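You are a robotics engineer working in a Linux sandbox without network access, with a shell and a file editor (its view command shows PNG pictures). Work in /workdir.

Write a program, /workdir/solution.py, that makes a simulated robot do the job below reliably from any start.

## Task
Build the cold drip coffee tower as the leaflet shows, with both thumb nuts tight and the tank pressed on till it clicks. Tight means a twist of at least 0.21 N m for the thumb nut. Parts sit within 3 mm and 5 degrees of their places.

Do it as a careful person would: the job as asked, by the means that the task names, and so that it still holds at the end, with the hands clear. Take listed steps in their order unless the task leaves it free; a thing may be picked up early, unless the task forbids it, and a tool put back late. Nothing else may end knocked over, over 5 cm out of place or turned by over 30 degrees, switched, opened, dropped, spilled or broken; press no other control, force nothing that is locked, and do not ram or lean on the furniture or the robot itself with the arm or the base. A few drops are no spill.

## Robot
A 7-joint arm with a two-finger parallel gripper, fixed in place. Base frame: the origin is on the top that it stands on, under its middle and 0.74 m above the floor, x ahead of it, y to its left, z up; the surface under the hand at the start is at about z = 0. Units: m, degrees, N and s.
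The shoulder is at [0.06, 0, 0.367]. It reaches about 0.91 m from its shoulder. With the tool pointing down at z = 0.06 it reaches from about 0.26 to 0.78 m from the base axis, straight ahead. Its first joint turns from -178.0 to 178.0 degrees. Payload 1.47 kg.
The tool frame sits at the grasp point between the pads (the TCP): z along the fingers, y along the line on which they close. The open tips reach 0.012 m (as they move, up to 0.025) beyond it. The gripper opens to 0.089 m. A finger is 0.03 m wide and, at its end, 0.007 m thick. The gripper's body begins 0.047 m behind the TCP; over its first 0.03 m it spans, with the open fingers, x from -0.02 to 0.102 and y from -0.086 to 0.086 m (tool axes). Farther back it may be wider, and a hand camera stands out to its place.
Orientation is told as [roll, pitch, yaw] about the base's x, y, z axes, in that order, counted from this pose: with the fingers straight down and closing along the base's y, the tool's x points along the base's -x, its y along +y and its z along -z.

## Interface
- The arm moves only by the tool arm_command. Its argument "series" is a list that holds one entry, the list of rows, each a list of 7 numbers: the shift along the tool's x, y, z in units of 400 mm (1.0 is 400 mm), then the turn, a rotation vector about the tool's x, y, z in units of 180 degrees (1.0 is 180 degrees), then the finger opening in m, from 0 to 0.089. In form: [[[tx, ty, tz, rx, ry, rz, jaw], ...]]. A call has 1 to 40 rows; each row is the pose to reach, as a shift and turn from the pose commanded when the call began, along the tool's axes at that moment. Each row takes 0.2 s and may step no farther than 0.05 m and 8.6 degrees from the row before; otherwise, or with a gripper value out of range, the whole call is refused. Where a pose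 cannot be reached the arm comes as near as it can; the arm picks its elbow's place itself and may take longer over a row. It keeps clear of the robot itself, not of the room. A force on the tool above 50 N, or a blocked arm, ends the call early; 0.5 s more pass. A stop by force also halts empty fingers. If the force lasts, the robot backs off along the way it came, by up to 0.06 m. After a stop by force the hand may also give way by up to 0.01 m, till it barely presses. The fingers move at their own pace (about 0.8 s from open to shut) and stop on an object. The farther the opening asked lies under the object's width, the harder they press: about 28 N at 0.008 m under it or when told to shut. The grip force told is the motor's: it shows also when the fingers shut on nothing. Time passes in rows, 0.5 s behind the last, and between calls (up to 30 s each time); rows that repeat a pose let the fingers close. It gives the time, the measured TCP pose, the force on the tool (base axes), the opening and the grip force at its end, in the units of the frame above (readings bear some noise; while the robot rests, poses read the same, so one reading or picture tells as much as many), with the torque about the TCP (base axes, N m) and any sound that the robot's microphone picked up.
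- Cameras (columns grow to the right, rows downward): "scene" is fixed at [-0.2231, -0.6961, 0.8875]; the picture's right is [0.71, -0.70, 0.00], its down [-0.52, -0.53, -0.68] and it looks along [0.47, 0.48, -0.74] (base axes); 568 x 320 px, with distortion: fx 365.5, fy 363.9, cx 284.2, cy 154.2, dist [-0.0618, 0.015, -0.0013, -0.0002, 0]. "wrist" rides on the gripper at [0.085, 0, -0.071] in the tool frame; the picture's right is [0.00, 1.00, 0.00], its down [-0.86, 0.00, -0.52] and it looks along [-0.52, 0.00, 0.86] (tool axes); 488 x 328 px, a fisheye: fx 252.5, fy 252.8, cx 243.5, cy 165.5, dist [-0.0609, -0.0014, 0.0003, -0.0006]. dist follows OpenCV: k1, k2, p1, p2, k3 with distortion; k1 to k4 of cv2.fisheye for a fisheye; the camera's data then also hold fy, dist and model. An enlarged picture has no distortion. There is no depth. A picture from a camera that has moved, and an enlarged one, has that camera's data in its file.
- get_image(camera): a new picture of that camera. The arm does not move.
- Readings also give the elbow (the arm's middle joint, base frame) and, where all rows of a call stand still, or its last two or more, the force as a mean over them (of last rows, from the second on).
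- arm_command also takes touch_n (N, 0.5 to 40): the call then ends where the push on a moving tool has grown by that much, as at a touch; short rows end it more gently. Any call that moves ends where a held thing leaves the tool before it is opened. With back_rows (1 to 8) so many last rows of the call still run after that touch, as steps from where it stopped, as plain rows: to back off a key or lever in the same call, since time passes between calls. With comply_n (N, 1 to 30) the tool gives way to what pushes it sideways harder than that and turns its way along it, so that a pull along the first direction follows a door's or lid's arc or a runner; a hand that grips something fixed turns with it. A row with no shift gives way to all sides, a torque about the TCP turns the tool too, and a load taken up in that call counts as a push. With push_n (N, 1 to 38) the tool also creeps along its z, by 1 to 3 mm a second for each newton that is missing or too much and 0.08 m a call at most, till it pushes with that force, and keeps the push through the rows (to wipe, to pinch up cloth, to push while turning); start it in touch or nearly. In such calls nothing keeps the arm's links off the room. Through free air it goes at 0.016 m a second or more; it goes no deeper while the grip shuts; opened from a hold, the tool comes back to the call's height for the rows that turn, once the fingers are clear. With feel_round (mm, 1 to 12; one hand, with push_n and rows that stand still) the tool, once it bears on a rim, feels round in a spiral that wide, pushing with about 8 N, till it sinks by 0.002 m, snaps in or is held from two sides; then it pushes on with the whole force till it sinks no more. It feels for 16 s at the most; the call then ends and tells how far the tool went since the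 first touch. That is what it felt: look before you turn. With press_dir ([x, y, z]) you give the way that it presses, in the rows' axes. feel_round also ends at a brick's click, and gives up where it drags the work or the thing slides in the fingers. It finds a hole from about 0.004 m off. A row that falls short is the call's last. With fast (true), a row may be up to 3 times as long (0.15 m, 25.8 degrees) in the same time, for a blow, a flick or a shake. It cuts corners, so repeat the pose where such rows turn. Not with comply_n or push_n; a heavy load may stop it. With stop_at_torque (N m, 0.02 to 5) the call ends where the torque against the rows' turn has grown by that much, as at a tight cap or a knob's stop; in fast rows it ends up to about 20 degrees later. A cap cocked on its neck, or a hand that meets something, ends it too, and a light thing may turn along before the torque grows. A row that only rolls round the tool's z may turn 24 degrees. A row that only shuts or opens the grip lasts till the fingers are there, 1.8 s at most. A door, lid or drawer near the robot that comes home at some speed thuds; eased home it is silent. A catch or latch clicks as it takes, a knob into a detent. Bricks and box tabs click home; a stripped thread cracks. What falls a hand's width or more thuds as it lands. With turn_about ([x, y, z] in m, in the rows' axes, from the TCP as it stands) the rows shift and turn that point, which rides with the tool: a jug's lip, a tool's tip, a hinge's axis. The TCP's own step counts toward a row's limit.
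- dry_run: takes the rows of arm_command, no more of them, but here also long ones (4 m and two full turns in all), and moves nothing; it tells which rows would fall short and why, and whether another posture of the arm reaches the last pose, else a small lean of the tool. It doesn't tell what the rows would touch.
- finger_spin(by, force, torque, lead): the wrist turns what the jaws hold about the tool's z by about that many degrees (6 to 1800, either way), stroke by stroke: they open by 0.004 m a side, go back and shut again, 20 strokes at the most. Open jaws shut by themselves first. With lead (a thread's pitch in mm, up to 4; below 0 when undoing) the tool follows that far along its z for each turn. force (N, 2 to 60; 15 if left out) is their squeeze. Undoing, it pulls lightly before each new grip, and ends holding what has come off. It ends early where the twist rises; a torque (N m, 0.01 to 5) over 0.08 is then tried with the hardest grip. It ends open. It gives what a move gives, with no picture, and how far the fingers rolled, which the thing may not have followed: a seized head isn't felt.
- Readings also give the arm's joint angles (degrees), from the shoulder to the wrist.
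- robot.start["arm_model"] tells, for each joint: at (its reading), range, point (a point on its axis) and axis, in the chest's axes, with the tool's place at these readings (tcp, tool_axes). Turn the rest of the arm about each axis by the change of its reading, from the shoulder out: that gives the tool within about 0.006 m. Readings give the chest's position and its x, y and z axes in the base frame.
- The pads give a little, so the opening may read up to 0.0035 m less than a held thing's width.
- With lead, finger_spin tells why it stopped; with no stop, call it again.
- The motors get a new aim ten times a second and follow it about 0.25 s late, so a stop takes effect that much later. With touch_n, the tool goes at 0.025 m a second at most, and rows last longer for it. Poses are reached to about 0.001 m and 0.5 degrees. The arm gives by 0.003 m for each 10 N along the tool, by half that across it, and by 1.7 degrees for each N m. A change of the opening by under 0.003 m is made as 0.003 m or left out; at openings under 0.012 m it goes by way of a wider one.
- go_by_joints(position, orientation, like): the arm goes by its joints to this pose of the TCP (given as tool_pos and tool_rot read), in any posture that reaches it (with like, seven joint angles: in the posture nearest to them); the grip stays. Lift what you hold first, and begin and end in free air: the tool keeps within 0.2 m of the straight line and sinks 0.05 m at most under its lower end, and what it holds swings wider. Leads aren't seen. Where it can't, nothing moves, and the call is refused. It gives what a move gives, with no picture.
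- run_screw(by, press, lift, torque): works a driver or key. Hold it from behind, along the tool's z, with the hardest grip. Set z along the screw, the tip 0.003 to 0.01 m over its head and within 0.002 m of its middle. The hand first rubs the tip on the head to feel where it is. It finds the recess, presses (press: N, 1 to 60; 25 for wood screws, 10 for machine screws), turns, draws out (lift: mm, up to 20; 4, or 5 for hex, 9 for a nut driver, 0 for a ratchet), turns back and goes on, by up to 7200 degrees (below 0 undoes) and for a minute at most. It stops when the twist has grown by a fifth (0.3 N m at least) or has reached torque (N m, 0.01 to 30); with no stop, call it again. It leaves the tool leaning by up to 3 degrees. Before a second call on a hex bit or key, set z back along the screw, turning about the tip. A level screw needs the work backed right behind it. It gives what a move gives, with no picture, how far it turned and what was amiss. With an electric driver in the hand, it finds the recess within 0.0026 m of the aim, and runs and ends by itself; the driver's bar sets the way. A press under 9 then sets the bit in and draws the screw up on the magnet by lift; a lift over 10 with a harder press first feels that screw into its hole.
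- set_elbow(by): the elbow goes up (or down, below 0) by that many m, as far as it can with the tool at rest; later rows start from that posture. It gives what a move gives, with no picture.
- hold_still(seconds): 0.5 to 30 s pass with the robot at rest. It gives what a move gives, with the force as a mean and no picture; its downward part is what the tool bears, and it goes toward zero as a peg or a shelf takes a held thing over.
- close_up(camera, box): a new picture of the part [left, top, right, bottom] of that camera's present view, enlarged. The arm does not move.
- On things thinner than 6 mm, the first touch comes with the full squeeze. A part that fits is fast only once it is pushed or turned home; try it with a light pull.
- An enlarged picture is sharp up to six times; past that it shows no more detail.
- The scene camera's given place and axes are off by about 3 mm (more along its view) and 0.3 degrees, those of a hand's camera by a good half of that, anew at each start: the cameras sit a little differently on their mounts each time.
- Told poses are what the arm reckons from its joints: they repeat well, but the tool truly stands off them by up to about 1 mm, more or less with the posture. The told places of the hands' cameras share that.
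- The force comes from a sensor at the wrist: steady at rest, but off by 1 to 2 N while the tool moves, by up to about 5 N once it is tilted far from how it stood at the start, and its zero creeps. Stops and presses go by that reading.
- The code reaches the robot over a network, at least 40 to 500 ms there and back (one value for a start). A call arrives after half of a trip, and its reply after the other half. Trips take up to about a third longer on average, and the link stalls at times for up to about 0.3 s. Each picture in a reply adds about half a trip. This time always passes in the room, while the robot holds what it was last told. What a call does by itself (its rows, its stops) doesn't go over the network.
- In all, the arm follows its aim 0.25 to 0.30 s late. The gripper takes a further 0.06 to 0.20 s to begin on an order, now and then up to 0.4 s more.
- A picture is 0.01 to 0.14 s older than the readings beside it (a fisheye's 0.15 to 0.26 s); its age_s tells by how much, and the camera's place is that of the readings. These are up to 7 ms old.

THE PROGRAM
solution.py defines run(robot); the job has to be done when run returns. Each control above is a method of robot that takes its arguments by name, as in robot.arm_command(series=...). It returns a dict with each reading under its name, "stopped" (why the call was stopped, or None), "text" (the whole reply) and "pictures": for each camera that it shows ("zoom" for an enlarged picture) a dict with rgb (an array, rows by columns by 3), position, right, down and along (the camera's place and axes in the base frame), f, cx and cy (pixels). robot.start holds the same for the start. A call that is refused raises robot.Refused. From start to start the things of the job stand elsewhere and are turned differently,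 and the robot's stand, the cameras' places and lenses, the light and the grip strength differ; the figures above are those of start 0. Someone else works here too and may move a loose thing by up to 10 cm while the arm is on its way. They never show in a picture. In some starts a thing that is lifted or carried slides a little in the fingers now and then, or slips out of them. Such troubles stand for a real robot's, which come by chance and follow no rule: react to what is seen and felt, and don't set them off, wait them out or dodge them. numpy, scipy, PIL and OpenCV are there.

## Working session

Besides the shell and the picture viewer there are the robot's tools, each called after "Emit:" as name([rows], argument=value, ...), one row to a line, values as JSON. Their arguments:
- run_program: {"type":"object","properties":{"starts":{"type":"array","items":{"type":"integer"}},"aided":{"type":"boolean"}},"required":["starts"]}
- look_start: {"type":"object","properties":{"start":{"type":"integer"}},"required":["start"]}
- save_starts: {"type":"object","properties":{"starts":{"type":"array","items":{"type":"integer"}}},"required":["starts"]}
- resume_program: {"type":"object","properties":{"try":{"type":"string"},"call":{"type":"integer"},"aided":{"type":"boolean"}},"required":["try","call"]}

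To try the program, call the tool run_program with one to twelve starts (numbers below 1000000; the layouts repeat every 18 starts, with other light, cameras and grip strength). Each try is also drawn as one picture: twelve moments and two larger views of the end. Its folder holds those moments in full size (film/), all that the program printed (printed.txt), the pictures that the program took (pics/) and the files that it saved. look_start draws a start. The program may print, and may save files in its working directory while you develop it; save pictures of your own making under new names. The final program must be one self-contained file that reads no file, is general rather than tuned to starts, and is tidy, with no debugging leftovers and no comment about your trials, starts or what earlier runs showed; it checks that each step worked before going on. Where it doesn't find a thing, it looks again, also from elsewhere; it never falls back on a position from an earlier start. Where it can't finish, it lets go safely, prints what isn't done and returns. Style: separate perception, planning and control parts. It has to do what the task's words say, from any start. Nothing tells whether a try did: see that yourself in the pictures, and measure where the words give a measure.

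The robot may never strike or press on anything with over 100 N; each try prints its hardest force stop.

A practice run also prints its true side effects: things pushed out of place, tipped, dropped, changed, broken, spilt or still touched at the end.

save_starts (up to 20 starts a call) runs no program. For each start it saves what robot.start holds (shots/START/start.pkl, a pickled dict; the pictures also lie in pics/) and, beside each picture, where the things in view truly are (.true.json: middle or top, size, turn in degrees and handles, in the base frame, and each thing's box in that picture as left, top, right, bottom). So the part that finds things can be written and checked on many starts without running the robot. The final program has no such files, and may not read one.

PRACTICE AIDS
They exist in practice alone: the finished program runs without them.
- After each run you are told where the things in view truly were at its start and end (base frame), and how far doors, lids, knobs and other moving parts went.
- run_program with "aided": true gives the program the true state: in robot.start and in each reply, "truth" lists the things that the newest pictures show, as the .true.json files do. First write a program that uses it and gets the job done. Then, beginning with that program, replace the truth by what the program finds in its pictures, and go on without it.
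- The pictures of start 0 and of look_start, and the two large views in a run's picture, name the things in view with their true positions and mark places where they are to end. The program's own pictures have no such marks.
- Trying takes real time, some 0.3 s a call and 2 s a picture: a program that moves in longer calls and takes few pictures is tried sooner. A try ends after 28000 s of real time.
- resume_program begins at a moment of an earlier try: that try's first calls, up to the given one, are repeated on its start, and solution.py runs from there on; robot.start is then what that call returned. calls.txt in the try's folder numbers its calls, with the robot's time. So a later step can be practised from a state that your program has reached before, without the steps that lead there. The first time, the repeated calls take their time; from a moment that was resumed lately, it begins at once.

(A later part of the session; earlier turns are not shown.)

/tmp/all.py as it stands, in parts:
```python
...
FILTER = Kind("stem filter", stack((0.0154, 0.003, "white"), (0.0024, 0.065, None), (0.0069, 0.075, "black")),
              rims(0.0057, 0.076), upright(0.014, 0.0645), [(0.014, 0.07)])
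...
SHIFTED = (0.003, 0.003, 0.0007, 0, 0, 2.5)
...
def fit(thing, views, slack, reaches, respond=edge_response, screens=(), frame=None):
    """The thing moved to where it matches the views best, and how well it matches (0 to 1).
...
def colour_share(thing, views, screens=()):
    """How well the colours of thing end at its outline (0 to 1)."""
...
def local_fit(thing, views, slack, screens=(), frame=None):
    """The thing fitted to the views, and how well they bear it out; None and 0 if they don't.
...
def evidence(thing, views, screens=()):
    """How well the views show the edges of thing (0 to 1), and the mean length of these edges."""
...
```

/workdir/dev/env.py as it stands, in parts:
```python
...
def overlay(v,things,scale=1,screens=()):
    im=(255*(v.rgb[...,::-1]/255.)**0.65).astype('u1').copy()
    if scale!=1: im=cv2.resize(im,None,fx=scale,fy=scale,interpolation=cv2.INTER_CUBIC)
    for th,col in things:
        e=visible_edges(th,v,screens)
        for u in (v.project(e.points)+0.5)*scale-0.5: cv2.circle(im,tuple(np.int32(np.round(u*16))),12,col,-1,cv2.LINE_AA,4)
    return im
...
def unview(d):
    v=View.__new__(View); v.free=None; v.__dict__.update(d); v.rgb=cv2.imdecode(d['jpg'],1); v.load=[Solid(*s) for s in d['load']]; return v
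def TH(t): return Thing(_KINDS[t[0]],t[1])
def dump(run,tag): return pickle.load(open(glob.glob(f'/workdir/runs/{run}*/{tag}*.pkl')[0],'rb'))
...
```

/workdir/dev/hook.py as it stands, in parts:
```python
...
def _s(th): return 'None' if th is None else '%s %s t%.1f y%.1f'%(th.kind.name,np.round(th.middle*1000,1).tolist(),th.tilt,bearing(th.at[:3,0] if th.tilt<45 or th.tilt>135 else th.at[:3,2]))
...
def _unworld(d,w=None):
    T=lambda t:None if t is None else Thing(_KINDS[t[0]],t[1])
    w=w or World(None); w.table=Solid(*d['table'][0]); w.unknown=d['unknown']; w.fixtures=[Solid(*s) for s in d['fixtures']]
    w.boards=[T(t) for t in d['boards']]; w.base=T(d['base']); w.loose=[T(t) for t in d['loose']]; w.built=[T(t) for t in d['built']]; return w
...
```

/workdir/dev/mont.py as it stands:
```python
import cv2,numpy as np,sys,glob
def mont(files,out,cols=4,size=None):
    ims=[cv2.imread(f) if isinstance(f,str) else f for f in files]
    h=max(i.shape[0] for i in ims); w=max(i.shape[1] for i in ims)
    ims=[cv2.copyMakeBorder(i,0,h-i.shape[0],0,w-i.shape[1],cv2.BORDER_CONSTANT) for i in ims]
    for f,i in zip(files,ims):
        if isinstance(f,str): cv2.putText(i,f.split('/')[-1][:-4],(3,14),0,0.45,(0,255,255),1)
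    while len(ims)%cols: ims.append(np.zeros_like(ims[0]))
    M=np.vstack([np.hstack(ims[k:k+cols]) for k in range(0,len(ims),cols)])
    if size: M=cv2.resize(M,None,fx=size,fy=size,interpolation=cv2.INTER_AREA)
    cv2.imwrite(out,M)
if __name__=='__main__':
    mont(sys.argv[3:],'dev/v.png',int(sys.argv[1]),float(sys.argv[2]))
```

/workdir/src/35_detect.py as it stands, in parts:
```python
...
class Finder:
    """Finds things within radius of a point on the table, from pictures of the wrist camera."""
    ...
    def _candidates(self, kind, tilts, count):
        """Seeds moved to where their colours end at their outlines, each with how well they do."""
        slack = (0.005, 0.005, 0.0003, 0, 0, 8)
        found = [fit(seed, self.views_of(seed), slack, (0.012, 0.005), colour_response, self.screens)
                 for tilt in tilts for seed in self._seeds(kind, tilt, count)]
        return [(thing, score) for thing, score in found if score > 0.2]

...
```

```bash
cd /workdir && export OMP_NUM_THREADS=1 OPENBLAS_NUM_THREADS=1; grep -c "identify" runs/032_start174/log.txt; grep "identify" runs/032_start174/log.txt | grep "\[2[23][0-9].0, -2[789]" | cut -c1-120 | head -8; cat > /tmp/t.py <<'EOF'
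exec(open('/workdir/dev/env.py').read())
d=dump('032_start174','d123'); v=unview(d['views'][0]); g=TH(d['guess']); w=_unworld(d['args'][0])
f=Finder(w,[v],*d['args'][1:]); 
seen,wo=local_fit(g,f.views,SHIFTED,f.screens); print(_s(seen),wo)
s2=fit(g,f.views,(0.003,0.003,0.0007,0,0,6),(0.008,0.003,0.001),screens=f.screens)[0]; print(_s(s2),evidence(s2,f.views,f.screens),colour_share(s2,f.views,f.screens))
if seen: print(evidence(seen,f.views,f.screens),colour_share(seen,f.views,f.screens))
for th,sc in f._candidates(FILTER,FILTER.stances,2): 
    t2=fit(th,f.views,(0.002, 0.002, 0.0005, 0, 0, 3),(0.004,0.0015),screens=f.screens)[0]; print(_s(th),sc,_s(t2),evidence(t2,f.views,f.screens),colour_share(t2,f.views,f.screens))
print(FILTER.stances)
mont([overlay(v,[],1),overlay(v,[(s2,(0,255,0)),(g,(0,0,255))],1,f.screens)],'dev/v.png',2,1.0)
EOF
python3 /tmp/t.py
```

```text
282
# d123 identify 1.4s [230.0, -285.0, 11.0] 
# d143 identify 1.1s [231.0, -287.0, 11.0] 
# d164 identify 1.3s [230.0, -287.0, 11.0] 
# d184 identify 1.2s [231.0, -287.0, 11.0] 
# d204 identify 1.2s [231.0, -287.0, 11.0] 
# d224 identify 1.1s [231.0, -287.0, 11.0] 
# d244 identify 1.4s [232.0, -287.0, 11.0] 
# d264 identify 1.4s [232.0, -287.0, 11.0] 
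stem filter [228.4, -285.5, 11.3] t97.0 y57.5 0.9977003466975333
stem filter [230.9, -287.2, 11.2] t97.0 y58.3 (np.float64(0.6894920434195936), np.float64(0.35805000000000003)) 0.40588785273188654
(np.float64(0.7896951820489923), np.float64(0.35805000000000003)) 0.4160103292970821
stem filter [252.3, -279.5, 38.0] t0.0 y-0.0 0.34876329554135427 stem filter [251.4, -280.7, 38.0] t0.0 y0.0 (np.float64(0.41726420411967885), np.float64(0.32853333333333334)) 0.32668433201491326
stem filter [230.4, -285.2, 11.3] t97.0 y59.1 0.47584589563562824 stem filter [230.9, -287.3, 11.3] t97.0 y58.2 (np.float64(0.6723012286658826), np.float64(0.35805000000000003)) 0.3947808529320032
stem filter [261.8, -286.6, 11.4] t97.0 y120.6 0.28126652402648483 stem filter [262.1, -286.4, 11.4] t97.0 y121.6 (np.float64(0.33066533518956254), np.float64(0.3542)) 0.28819710840054646
[0, 97]
```

View /workdir/dev/v.png

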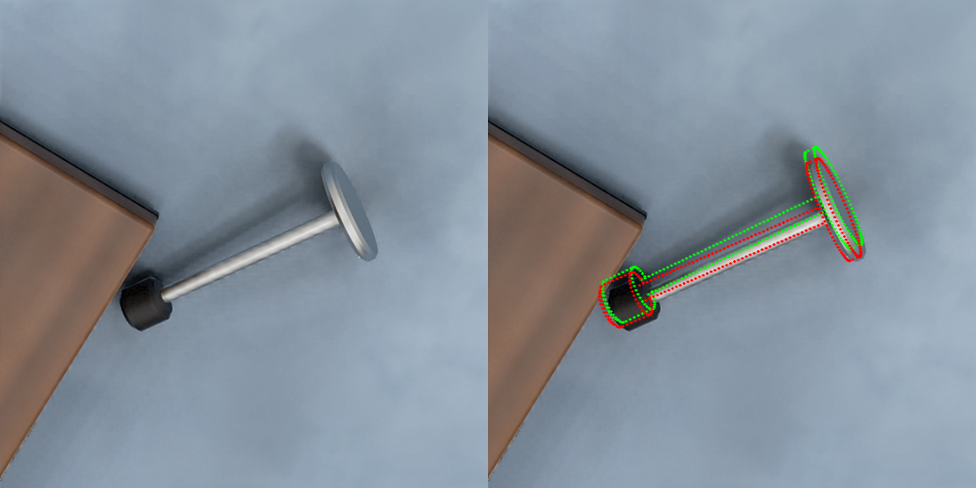

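```bash
cd /workdir && sed -n 1,347p src/50_plan.py | sed -n 130,350p
```

```text
        solids, last = self.world.shunned(), len(stops) - 1

        def margins(joints):
            return leeway + np.array([self.arm_margin(joints, solids),
                                      self.hand_margin(self.kinematics.forward(joints), points, solids)])

        first_lack, last_lack = (np.maximum(0.002 - margins(end), 0) for end in (stops[0], stops[last]))
        free = {k for k in range(1, last) if margins(stops[k]).min() > 0} | {last}

        def passable(a, b):
            count = int(np.ceil(np.abs((stops[b] - stops[a]) * (1, 1, 1, 1, 0.5, 0.5, 0.3)).max() / 2.5)) + 1
            for share in sorted(np.linspace(0, 1, count + 1)[1:], key=lambda s: abs(s - 0.5)):
                excused = np.maximum(first_lack * (a == 0) * (1 - share ** 2),
                                     last_lack * (b == last) * (1 - (1 - share) ** 2))
                if (margins(stops[a] + share * (stops[b] - stops[a])) + excused).min() < 0:
                    return False
            return True

        queue, reached = [(0.0, [0])], set()
        while queue:
            cost, path = heapq.heappop(queue)
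            if path[-1] in reached or len(path) > 1 and not passable(*path[-2:]):
                continue
            if path[-1] == last:
                return [stops[k] for k in path[1:]]
            reached.add(path[-1])
            for k in free - reached:
                heapq.heappush(queue, (cost + 40 + np.abs(stops[k] - stops[path[-1]])[:6].max(), path + [k]))
        return None

    def route(self, start, goal, points, trail=()):
        """Postures to pass on the way from start to goal; the joints move evenly from each to the next.

        The trail holds postures that the arm has come through."""
        stops = [*self._rises(start), *trail, *list(self._rises(goal))[::-1]]
        for leeway, count in (((0, 0), 0), ((0.005, 0.012), 0), ((0.005, 0.012), 100), ((0.008, 0.012), 250)):
            detours = [stops[k] + self.chance.normal(size=7) * self.chance.uniform(4, 20)
                       for k in self.chance.integers(len(stops), size=count)]
            chain = self._chain(stops[:1] + detours + stops[1:], points, np.array(leeway))
            if chain:
                return chain
        raise Trouble("there is no free way for the arm")

    def way(self, thing, at, hold, rises):
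        """The way down to a hand that takes or leaves thing at the pose at; None if it is barred.

        Rises are the way's corners as seen from its end."""
        tool, part = at @ hold.tool, Thing(thing.kind, at)
        poses = [shifted(tool, rise) for rise in rises[::-1]] + [tool]
        lowest = apply(tool, hand_points(hold.width))[:, 2].min()
        others = [s for s in self.world.solids(without=thing) + self.world.board_solids() if s.top > lowest - 0.0003]
        if lowest < 0.0005 or any(np.all(np.less(gap(tool, failed), (0.008, 35))) for failed in self.failed_grasps):
            return None
        for spare in (0.018, 0.012, 0.007):
            jaw = round(min(OPEN, hold.width + spare), 3)
            points = np.vstack([hand_points(jaw), finger_points(hold.width)])
            if clearance(apply(tool, points), STAND + POLE) < self.OWN_ROOM:
                continue
            room = min(clearance(apply(T, points), others) for T in along([shifted(tool, rises[0]), tool], 0.03))
            if room > self.AMPLE_ROOM or room > self.HAND_ROOM and spare < 0.01:
                break
        else:
            return None
        if clearance(apply(tool, palm_points()), part.solids) < 0.004:
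            return None
        load = part.skin(0.006)
        for T in along(poses, 0.03):
            hand = apply(T, hand_points(jaw))
            if (clearance(hand, others) < self.HAND_ROOM or clearance(hand, STAND + POLE) < self.OWN_ROOM
                    or clearance(load + T[:3, 3] - tool[:3, 3], STAND) < 0.003):
                return None
        joints = self.follow(poses, others)
        return None if joints is None else Way(joints, poses, at, jaw, room)

    def _best(self, ways, enough=4):
        """The roomiest of the first few ways that are not barred."""
        found = []
        for way in ways:
            if way is not None:
                found.append(way)
                if way.room > 2 * self.AMPLE_ROOM or len(found) == enough:
                    break
        return max(found, key=lambda way: way.room, default=None)

    def _turns(self, thing, hold):
        """The poses of the part that look alike; those come first that put the hand's camera outward."""
        step = 15 if thing.kind.round else 180
        alike = [thing.at]
        if thing.kind.reversible:
            alike.append(thing.at @ pose(Z * thing.kind.height, turn(X, 180)))
        options = []
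        for at in alike:
            at = Thing(thing.kind, at).levelled().at
            options += [at @ pose(axes=turn(Z, spin)) for spin in range(0, 360, step)]
        outward = unit((thing.middle - SHOULDER) * (1, 1, 0))
        tools = [(at, at @ hold.tool) for at in options]
        tools = [(at, tool) for at, tool in tools if tool[2, 2] < -0.15 and abs(tool[2, 1]) < 0.55]
        return [at for at, tool in sorted(tools, key=lambda pair: -pair[1][:3, 0] @ outward)]

    def pick(self, thing, hold):
        outward = unit((thing.middle - SHOULDER) * (1, 1, 0))
        rolled = 0.05 < abs(hold.tool[2, 1]) < 0.9
        outs = (0.03, 0.08) if rolled or STAND[0].distance(thing.middle) < 0.16 else (0,)
        ends = [[Z * 0.04 + 0.03 * outward * rolled, Z * 0.12 + out * outward] for out in outs]
        if self.world.in_tower(thing):
            ends = [[Z * 0.04, Z * max(0.07, TOWER_TOP - thing.skin(0.02)[:, 2].min())]]
        return self._best(self.way(thing, at, hold, [Z * 0.018, *end]) for at in self._turns(thing, hold) for end in ends)

    def place(self, thing, goal, hold, top):
        """The way down to goal; at its start the part's foot hangs at the level top at least."""
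        rise = max(0.05, top - goal[2, 3])
        return self._best(self.way(thing, at, hold, [Z * rise]) for at in self._turns(Thing(thing.kind, goal), hold))

    def free_spots(self, thing, tilt):
        """Poses at that tilt on the table, with room round them and in easy reach; roomy ones near thing come first."""
        world = self.world
        spots = ground_grid((-0.6, -0.7), (0.7, 0.7), 0.04).reshape(-1, 3).astype(float)
        others = world.solids(without=thing) + world.board_solids() + STAND
        room = np.min([s.distance(spots + Z * s.at[2, 3].clip(0, 0.08)) - 0.03 * (s.top > 0.15) for s in others], axis=0)
        room -= max(thing.kind.radius, thing.kind.height / 2 * bool(tilt))
        inside = (np.abs(apply(inverse(world.table.at), spots)[:, :2]) < np.array(world.table.half[:2]) - 0.08).all(1)
        reach = np.linalg.norm((spots - SHOULDER)[:, :2], axis=1)
        cost = np.linalg.norm(spots - thing.middle, axis=1) * 0.05 - np.minimum(room, 0.09)
        good = inside & (reach > 0.3) & (reach < 0.6) & (room > 0.025)
        return [pose(spot, turn(Z, bearing(spot - SHOULDER) + spin)) @ thing.kind.resting(tilt)
                for spot in spots[good][np.argsort(cost[good])][:10] for spin in ((0, 180, 90, -90) if tilt else (90,))]

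    def _drop(self, kind, hold, tilt):
        """How far over the table a part has to be let go at that tilt, for the hand to stay clear of the table."""
        poses = self._turns(Thing(kind, kind.resting(tilt)), hold)[:None if tilt else 1]
        return max(0.0, 0.001 - max((apply(at @ hold.tool, hand_points(hold.width))[:, 2].min() for at in poses), default=-1))

    def spot_for(self, thing, hold, later=(), tilt=0):
        """A free spot where thing can be let go with hold, and be taken again with one of the later holds."""
        drop = self._drop(thing.kind, hold, tilt)
        for spot in self.free_spots(thing, tilt):
            if self.place(thing, shifted(spot, Z * drop), hold, SPOT_TOP):
                at, thing.at = thing.at, spot
                good = not later or any(self.pick(thing, other) for other in later)
                thing.at = at
                if good:
                    return shifted(spot, Z * drop)
        return None

    def _turning_holds(self, thing, tilt):
        """The holds with which thing could be let go at that tilt without falling far, the best first."""
        kind, half_turn = thing.kind, min(45, abs(min(thing.tilt, 110) - tilt) / 2)
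        leans = sorted((0, 15, -15, 30, -30, 45, -45, 58, -58), key=lambda lean: abs(abs(lean) - half_turn))
        drops = {hold: self._drop(kind, hold.shut, tilt) for hold in (*kind.fitting, *thing.fetching_holds(leans))}
        most = 0.025 if tilt or kind.height < 2.3 * kind.radius else 0.004
        return sorted((hold for hold in drops if drops[hold] < most), key=lambda hold: drops[hold] // 0.004)

    def _aside(self, thing, later=()):
        """A move that stands thing up on a free spot, or failing that, leaves it where that is easier."""
        kind, stages = thing.kind, thing.kind.stages(thing.tilt)
        for count, tilt in enumerate(stages):
            if tilt:
                lying = Thing(kind, kind.resting(tilt))
                later = [hold for better in stages[:count] if tilt in kind.stances
                         for hold in self._turning_holds(lying, better)]
            for hold in self._turning_holds(thing, tilt):
                pick = self.pick(thing, hold)
                spot = pick and self.spot_for(thing, hold.shut, later, tilt)
                if spot is not None:
                    return Move(thing, hold, pick, spot)
        return None

    def _ways_out(self, thing):
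        """Shifts over the table that bring thing toward open ground, the best first."""
        points = thing.skin(0.005)
        others = [s for s in self.world.solids(without=thing) + self.world.board_solids() + STAND
                  if s.top > points[:, 2].min() + 0.003]
        now, gains = clearance(points, others), {}
        for yaw in bearing(thing.at[:3, 2]) + np.arange(0, 360, 7.5):
            rooms = (clearance(points + heading(yaw) * 0.02 * k, others) for k in range(1, 11))
            rooms = list(itertools.takewhile(lambda room: room > min(now, 0) - 0.004, rooms))
            gains[yaw] = max((room - now - 0.0007 * k for k, room in enumerate(rooms)), default=0)
        return [heading(yaw) * length for yaw in sorted(gains, key=gains.get, reverse=True)[:5] if gains[yaw] > 0
                for length in (0.07, 0.035)]

    def _drag(self, thing):
        """A move in which the shut fingers are set on thing, and draw it out of a tight place."""
        points = thing.skin(0.004)
        ridge = points[points[:, 2] > points[:, 2].max() - 0.0005]
        lengthwise = ridge @ thing.at[:3, 2 if thing.kind.round else 0]
        middle, ends = ridge.mean(0), ridge[[lengthwise.argmin(), lengthwise.argmax()]]
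        peaks = [middle, *(0.15 * middle + 0.85 * ends)]
        for drag, lean, peak, spin in itertools.product(self._ways_out(thing), (0, -20, 20, -40, 40), peaks, (0, 180, 90, -90)):
            axes = tool_axes(bearing(drag) + spin, lean)
            ahead = axes.T @ unit(drag)
            tip = (-0.0155 * np.sign(lean) if lean else 0.01 * ahead[0], 0.004 * ahead[1], finger_reach(0.0))
            hold = Hold(0.0, inverse(thing.at) @ pose(peak + Z * 0.001 - axes @ tip, axes))
            away = -axes[:, 2]
            pick = self.way(thing, thing.at, hold, [away * 0.018, away * 0.04, away * 0.04 + Z * 0.08])
            if pick and self.way(thing, shifted(thing.at, drag), hold, [Z * 0.12]):
                return Move(thing, hold, pick, drag=drag)
        return None

    def move(self, things, seat):
        """The next move that brings one of the things to seat: straight, by way of a free spot, or by clearing the way."""
        kind = things[0].kind
        holds = []
        for hold in kind.fitting:
            if self.place(things[0], seat, hold.shut, TOWER_TOP):
                holds.append(hold)
                for thing in things:
                    pick = self.pick(thing, hold)
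                    if pick:
                        return Move(thing, hold, pick)
        if not holds:
            raise Trouble(f"the hand cannot bring the {kind.name} to its place")
        neighbours = sorted(set(self.world.loose) - set(things), key=lambda t: np.linalg.norm(t.middle - things[0].middle))
        moves = itertools.chain((self._aside(thing, holds) for thing in things),
                                (self._aside(t) for t in neighbours if np.linalg.norm(t.middle - things[0].middle) < 0.13),
                                map(self._drag, things))
        move = next(filter(None, moves), None)
        if move is None:
            self.failed_grasps.clear()
```

```bash
cd /workdir; ls; wc -l src/*; ls runs | tail -20
```

```text
dev
pics
runs
shots
solution.py
src
start0
   205 src/00_head.py
   138 src/10_robot.py
   346 src/20_parts.py
   143 src/30_view.py
   207 src/32_fit.py
   193 src/35_detect.py
    52 src/40_camera.py
   349 src/50_plan.py
   101 src/70_arm.py
   151 src/75_scout.py
   219 src/80_hand.py
   213 src/85_fitter.py
   111 src/90_build.py
  2428 total
027_start153
027_start155
027_start157
027_start160
028_start153
029_start153
030_start153
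031_start146
032_start162
032_start163
032_start164
032_start165
032_start168
032_start171
032_start172
032_start173
032_start174
032_start176
032_start177
032_start179
```

```bash
cd /workdir; cat src/20_parts.py
```

```text
# ======================================================================================
# Models: the parts. Each part's frame sits in the middle of its foot, with z up as built in.
# ======================================================================================

PLATE_TOP, ROD_X, ROD_TOP, THREAD = 0.022, 0.07, 0.243, 0.021


@dataclass(frozen=True, eq=False)
class Hold:
    """A way to hold a part: the part's width between the pads, and the tool's pose in the part's frame.

    Pads that meet the part askew mostly turn it flat against them as they shut; then the tool's pose becomes squared."""
    width: float
    tool: np.ndarray
    squared: np.ndarray = None

    @property
    def shut(self):
        return self if self.squared is None else Hold(self.width, self.squared)


def tip_hold(width, level, pitch=0.0):
    """The pads reach down to level; pitched, they hold near their low corner."""
    aside = 0.007 * np.clip(pitch / 20, -1, 1)
    rise = (0.0155 - abs(aside)) * abs(np.sin(np.radians(pitch)))
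    axes = tool_axes(0, pitch)
    return Hold(width, pose(Z * (level + rise) - axes @ (-aside, 0, finger_reach(width)), axes))


def mid_hold(width, level, pitch):
    """The middle of the pads lies on the part's axis at level."""
    return Hold(width, pose(Z * level, tool_axes(0, pitch)))


def rim_hold(width, radius, yaw=0.0, roll=0.0):
    """The pads hold a shelf's ring down to its underside, radius away from its middle."""
    pinch, reach = heading(yaw + 90) * radius + Z * 0.005, finger_reach(width) - 0.004 - 0.00015 * abs(roll)
    return Hold(width, *(pose(pinch - axes[:, 2] * reach, axes) for axes in (tool_axes(yaw, 0, roll), tool_axes(yaw))))


@dataclass(eq=False)
class Kind:
    """Fitting holds serve to build the part in, fetching holds only to bring it out of a tight place.
    At its waists (a width and a level each) it can be taken however it lies.

    Marks are rims that show in pictures but take up no room of their own. Deck is the level at which it carries parts."""
    name: str
    solids: list
    marks: list = ()
    fitting: list = ()
    waists: list = ()
    fetching: list = ()
    round: bool = True
    reversible: bool = False
    rolls: bool = False
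    deck: float = 0.0

    @cached_property
    def height(self):
        return max(s.top for s in (*self.solids, *self.marks))

    @cached_property
    def radius(self):
        return max(np.hypot(*s.skin(0.05)[:, :2].T).max() for s in self.solids)

    @property
    def edge_step(self):
        return np.clip(max(max(s.half[:-1]) for s in self.solids) / 12, 0.0012, 0.008)

    @property
    def clear(self):
        return any(s.material == "glass" for s in self.solids)

    @cached_property
    def profile(self):
        """The corners of a round part's section, about its middle."""
        return np.array([(side * s.half[0], s.at[2, 3] + end * s.half[1] - self.height / 2)
                         for s in self.solids for side in (-1, 1) for end in (-1, 1)])

    @cached_property
    def stances(self):
        """The tilts at which it can rest on a level top; upright first."""
        tilts = [0]
        if self.round:
            hull = ConvexHull(self.profile)
            for (a, b), (out, up, offset) in zip(self.profile[hull.simplices], hull.equations):
                steady = a @ (b - a) < 0 < b @ (b - a) and np.linalg.norm(b - a) > 0.6 * -offset
                if steady and out > -0.01 and up > -0.99 and not (self.reversible and up > 0.99):
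                    tilts.append(round(np.degrees(np.arctan2(abs(out), -up))))
        return tilts

    def stages(self, tilt):
        """The tilts at which it may be let go on its way from that tilt to standing upright, the best first."""
        tilt = min(tilt, 180 - tilt) if self.reversible else tilt
        falls_upright = self.height < 1.1 * self.radius and tilt > 60
        return [0] + [35] * int(falls_upright) + sorted(stance for stance in self.stances[1:] if stance < tilt + 10)

    def resting(self, tilt):
        """Its pose at that tilt on a level top, with its middle over the origin."""
        if not tilt:
            return np.eye(4)
        axes = turn(Y, tilt)
        return pose(-Z * (self.profile @ axes[2, ::2]).min() - axes[:, 2] * self.height / 2, axes)


def stack(*steps):
    """Cylinders on top of each other, each given by its radius, the level of its top and its material."""
    levels = [0.0] + [step[1] for step in steps]
    return [cylinder(radius, levels[k:k + 2], material=material) for k, (radius, _, material) in enumerate(steps)]


def rims(radius, *levels, x=0.0):
    return [cylinder(radius, (level, level), x, material="rim") for level in levels]


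def upright(width, level):
    return [tip_hold(width, level, pitch) for pitch in (0, -12, 12, -22, 22)]


def shelf(name, bore, fitting, fetching=()):
    thick = (0, 0.01)
    solids = [box((-ROD_X, ROD_X), (-0.014, 0.014), thick, "walnut"), cylinder(0.029, thick, material="walnut")]
    return Kind(name, solids + [cylinder(0.014, thick, x, material="walnut") for x in (-ROD_X, ROD_X)],
                rims(bore, *thick) + rims(0.0046, *thick, x=-ROD_X) + rims(0.0046, *thick, x=ROD_X), fitting,
                fetching=fetching, round=False, reversible=True)


def sleeve(name, length, fitting):
    return Kind(name, stack((0.0104, length, "walnut")), rims(0.005, 0, length), fitting,
                [(0.021, length - 0.024), (0.021, length - 0.01)], reversible=True, rolls=True)


LEAFLET_FOOT = Kind("leaflet", [box((-0.21, 0.21), (-0.0965, 0.0965), (0, 0.002), "anything")], round=False)
LEAFLET = Kind("leaflet", [Solid(pose((0, -0.0215, 0.133), turn(X, -30)), (0.21, 0.001, 0.15))], round=False)
LEAFLET_PROP = [box((-0.21, 0.21), (-0.0965 + 0.577 * top, 0.097), (0, top)) for top in (0.01, 0.05, 0.11, 0.17)]
PEG_BOARD = Kind("peg board", [box((-0.125, 0.125), (-0.055, 0.055), (0, 0.01), "beech")], round=False, deck=0.01)
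PEGS = [cylinder(0.004, (0.01, 0.026), x, 0.032) for x in (-0.105, -0.035, 0.035, 0.105)]
RACK = Kind("shelf rest", [box((-0.09, 0.09), (-0.07, 0.07), (0, 0.008), "wood")]
            + [box((x - 0.004, x + 0.004), (-0.06, 0.06), (0.008, 0.02)) for x in (-0.056, 0.056)], round=False, deck=0.02)
BASE = Kind("base", [box((-0.1, 0.1), (-0.056, 0.056), (0.002, PLATE_TOP - 0.0015), "walnut")]
            + [cylinder(0.004, (PLATE_TOP, ROD_TOP - 0.0013), x) for x in (-ROD_X, ROD_X)],
            rims(0.0339, 0.0275) + rims(0.03, 0.0275) + rims(0.003, ROD_TOP, x=-ROD_X) + rims(0.003, ROD_TOP, x=ROD_X),
            round=False, deck=PLATE_TOP)
ROD = Kind("rod", [cylinder(0.004, (0.17, 0.2215)), cylinder(0.004, (0.2215, ROD_TOP - 0.0013), material="white")],
           rims(0.003, ROD_TOP))
RODS = Kind("rods", *([s.moved(pose(X * x)) for x in (-ROD_X, ROD_X) for s in group] for group in (ROD.solids, ROD.marks)),
            round=False)
LONG_SLEEVE = sleeve("long sleeve", 0.105, [mid_hold(0.021, 0.085, -45), mid_hold(0.021, 0.085, -55)])
SHORT_SLEEVE = sleeve("short sleeve", 0.075, [tip_hold(0.021, 0.052), mid_hold(0.021, 0.06, -45)])
WIDE_SHELF = shelf("wide-hole shelf", 0.0205, [rim_hold(0.0155, radius) for radius in (0.0213, -0.0213)],
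                   [rim_hold(0.0155, radius, roll=roll)
                    for roll in (8, -8, 15, -15, 22, -22, 30, -30) for radius in (0.0213, -0.0213)])
SMALL_SHELF = shelf("small-hole shelf", 0.0105, [rim_hold(0.058, 0, yaw) for yaw in (0, 15, -15)])
CARAFE = Kind("carafe", [cylinder(0.0262, (0, 0.0026), material="glass", sharp=()),
                         cylinder(0.0279, (0.0026, 0.045), material="glass", sharp=(-1,)),
                         cylinder(0.0232, (0.045, 0.0741), material="glass", sharp=(1,))],
              rims(0.0216, 0.0749) + rims(0.0256, 0.0036),
              upright(0.056, 0.03) + [mid_hold(0.056, 0.042, pitch) for pitch in (45, -45)], [(0.056, 0.04), (0.056, 0.02)])
CUP = Kind("grounds cup", stack((0.0193, 0.028, "amber"), (0.0254, 0.0395, "brass"), (0.0194, 0.066, "amber")),
           rims(0.0166, 0.066), upright(0.039, 0.041), [(0.051, 0.034)])
FILTER = Kind("stem filter", stack((0.0154, 0.003, "white"), (0.0024, 0.065, None), (0.0069, 0.075, "black")),
              rims(0.0057, 0.076), upright(0.014, 0.0645), [(0.014, 0.07)])
COLLAR = Kind("collar", stack((0.012, 0.008, "black")), rims(0.0053, 0, 0.008),
              upright(0.024, 0.0015), [(0.024, 0.004)], reversible=True)
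NUT = Kind("thumb nut", stack((0.0088, 0.005, "brass"), (0.0147, 0.015, "brass")), rims(0.005, 0, 0.015),
           [tip_hold(0.03, 0.004)], [(0.03, 0.01)])
VALVE = Kind("drip valve", stack((0.0096, 0.02, "brass"), (0.0177, 0.031, "brass"), (0.0057, 0.039, "brass")),
             rims(0.0046, 0.04), upright(0.036, 0.0215), [(0.036, 0.0255)])
TANK = Kind("tank", stack((0.0198, 0.0115, "black"), (0.0278, 0.08, "glass")), rims(0.0065, 0, 0.0115) + rims(0.0248, 0.08),
            upright(0.056, 0.04)[:3], [(0.056, 0.05), (0.056, 0.025)], rolls=True)
LID = Kind("lid", stack((0.0247, 0.006, None), (0.029, 0.0107, "walnut"), (0.0089, 0.0275, "walnut")),
           rims(0.028, 0.012) + rims(0.007, 0.03), upright(0.018, 0.014), [(0.058, 0.0085)])
SOMETHING = Kind("something", stack((0.014, 0.01, "anything")))


@dataclass(eq=False)
class Step:
    """A step of the leaflet: a part goes onto its mate, at x along and level over the mate's foot.

    It meets the mate depth above its seat. A part that has to be fastened first comes to rest proud of its seat."""
    kind: Kind
    mate: Kind
    level: float
    depth: float
    x: float = 0.0
    proud: float = 0.0

    @property
    def deep(self):
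        return self.depth > self.proud + 0.012

    def seat(self, mate):
        return pose(apply(mate.at, (self.x, 0, mate.kind.height / 2)) + Z * (self.level - mate.kind.height / 2),
                    turn(Z, bearing(mate.at[:3, 0])))


def on_rods(kind, level, proud=0.0):
    return [Step(kind, BASE, level, ROD_TOP - level, x, proud) for x in (-ROD_X, ROD_X)]


STEPS = [*on_rods(LONG_SLEEVE, PLATE_TOP),
         Step(CARAFE, BASE, PLATE_TOP, 0.006),
         Step(WIDE_SHELF, BASE, 0.127, ROD_TOP - 0.127),
         Step(CUP, WIDE_SHELF, -0.018, 0.028),
         Step(FILTER, CUP, 0.004, 0.062),
         *on_rods(SHORT_SLEEVE, 0.137),
         Step(SMALL_SHELF, BASE, 0.212, ROD_TOP - 0.212),
         *on_rods(COLLAR, 0.222),
         *on_rods(NUT, 0.230, proud=0.007),
         Step(VALVE, SMALL_SHELF, -0.01, 0.02),
         Step(TANK, VALVE, 0.031, 0.009, proud=0.002),
         Step(LID, TANK, 0.074, 0.006)]
PARTS = [step.kind for step in STEPS]


@dataclass(eq=False)
class Thing:
    kind: Kind
    at: np.ndarray

    @property
    def solids(self):
        return [s.moved(self.at) for s in self.kind.solids]

    @property
    def middle(self):
        return apply(self.at, Z * self.kind.height / 2)

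    @property
    def tilt(self):
        return angle_between(self.at[:3, 2], Z)

    @property
    def propped(self):
        return min(abs(self.tilt - tilt) for tilt in (0, 90, 180)) > 2.5

    def skin(self, step):
        return np.vstack([s.skin(step) for s in self.solids])

    def levelled(self):
        """A round part that lies or leans, turned about its own axis till its y axis is level."""
        axis = self.at[:3, 2]
        if abs(axis[2]) > 0.95 or not self.kind.round:
            return self
        level = unit(np.cross(Z, axis))
        return Thing(self.kind, pose(self.at[:3, 3], np.column_stack([np.cross(level, axis), level, axis])))

    def fetching_holds(self, leans):
        """Holds that keep the pads over the ground that it rests on: across a waist, or end to end.

        Where it lies, shallow holds follow the deep ones."""
        kind, at, floor = self.kind, self.levelled().at, self.skin(0.004)[:, 2].min()
        yaws = (-90, 90) if abs(at[2, 2]) <= 0.95 else (-90,)
        grips = [(*waist, yaw) for waist in kind.waists for yaw in yaws]
        if abs(self.tilt - 90) < 8 and kind.height < OPEN - 0.008:
            grips += [(kind.height, kind.height / 2, yaw) for yaw in (0, 180)]
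        holds = list(kind.fetching)
        for depth, lean, (width, level, yaw) in itertools.product((0.018, 0.005)[:1 + (self.tilt > 45)], leans, grips):
            point = apply(at, Z * level)
            over = pose(point * (1, 1, 0), turn(Z, bearing(at[:3, 1]) + yaw))
            holds.append(Hold(width, inverse(at) @ over @ tip_hold(width, max(floor + 0.0015, point[2] - depth), lean).tool))
        return holds


@dataclass
class World:
    """What is known of the room. Boards are low and may carry parts; fixtures are all else that stands there.

    Up to the level unknown, anything may stand anywhere on the table."""
    table: Solid
    unknown: float = 0.27
    fixtures: list = field(default_factory=list)
    boards: list = field(default_factory=list)
    base: Thing = None
    loose: list = field(default_factory=list)
    built: list = field(default_factory=list)

    def standing(self, without=None):
        things = [t for t in [self.base] + self.loose + self.built if t is not None and t is not without]
        return self.fixtures + [s for thing in things for s in thing.solids]

    def solids(self, without=None):
        depth, width, _ = self.table.half
        walls = [box((depth, depth + 1), (-2, 2), (0, 3)), box((-2, 2), (width, width + 1), (0, 3)),
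                 box((-2, 2), (-width - 1, -width), (0, 3))]
        return [wall.moved(self.table.at) for wall in walls] + self.standing(without)

    def screens(self):
        """What hides missing parts in pictures. The base's plate does so only for those of its own wood."""
        if self.base is None or any(s.material == "walnut" for kind in self.missing() for s in kind.solids):
            return STAND + self.standing()
        return STAND + self.standing(without=self.base) + self.base.solids[1:]

    def shunned(self):
        """What the arm keeps away from on its longer ways."""
        return self.solids() + [self.table.grown(0, self.unknown)]

    def board_solids(self):
        solids = [s for board in self.boards for s in board.solids]
        return solids + [peg.moved(board.at) for board in self.boards if board.kind is PEG_BOARD for peg in PEGS]

    def ground(self, points):
        """The level at which a part rests over each point."""
        level = np.zeros(points.shape[:-1])
        for board in filter(None, self.boards + [self.base]):
            over = (np.abs(apply(inverse(board.at), points)[..., :2]) < board.kind.solids[0].half[:2]).all(-1)
            level = np.where(over, board.kind.deck, level)
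        return level

    def grounded(self, thing):
        """The thing set exactly on the ground, if it is near it."""
        over = thing.skin(0.004)[:, 2].min() - self.ground(thing.middle)
        return Thing(thing.kind, shifted(thing.at, -Z * over * (abs(over) < 0.003)))

    def in_tower(self, thing):
        """Whether thing sits on one of the rods, or in the middle between them."""
        place = apply(inverse(self.base.at), thing.middle)
        return min(np.hypot(place[0] - x, place[1]) for x in (-ROD_X, 0, ROD_X)) < 0.015

    def loose_of(self, kind):
        return [thing for thing in self.loose if thing.kind is kind]

    def mate(self, step):
        return next(thing for thing in [self.base] + self.built if thing.kind is step.mate)

    def missing(self):
        """The kinds of the parts whose whereabouts are not known."""
        kinds = list(PARTS)
        for thing in self.built + self.loose:
            if thing.kind in kinds:
                kinds.remove(thing.kind)
        return kinds

    def admit(self, things):
        """Enters things as loose, as far as parts of their kinds are missing."""
        for thing in things:
            if thing.kind in self.missing():
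                self.loose.append(self.grounded(thing))

    def move_tower(self, at):
        """Slides the base over the table to a new pose, with all that is built on it."""
        change = shifted(at, Z * (self.base.at - at)[2, 3]) @ inverse(self.base.at)
        for thing in [self.base] + self.built:
            thing.at = change @ thing.at
```

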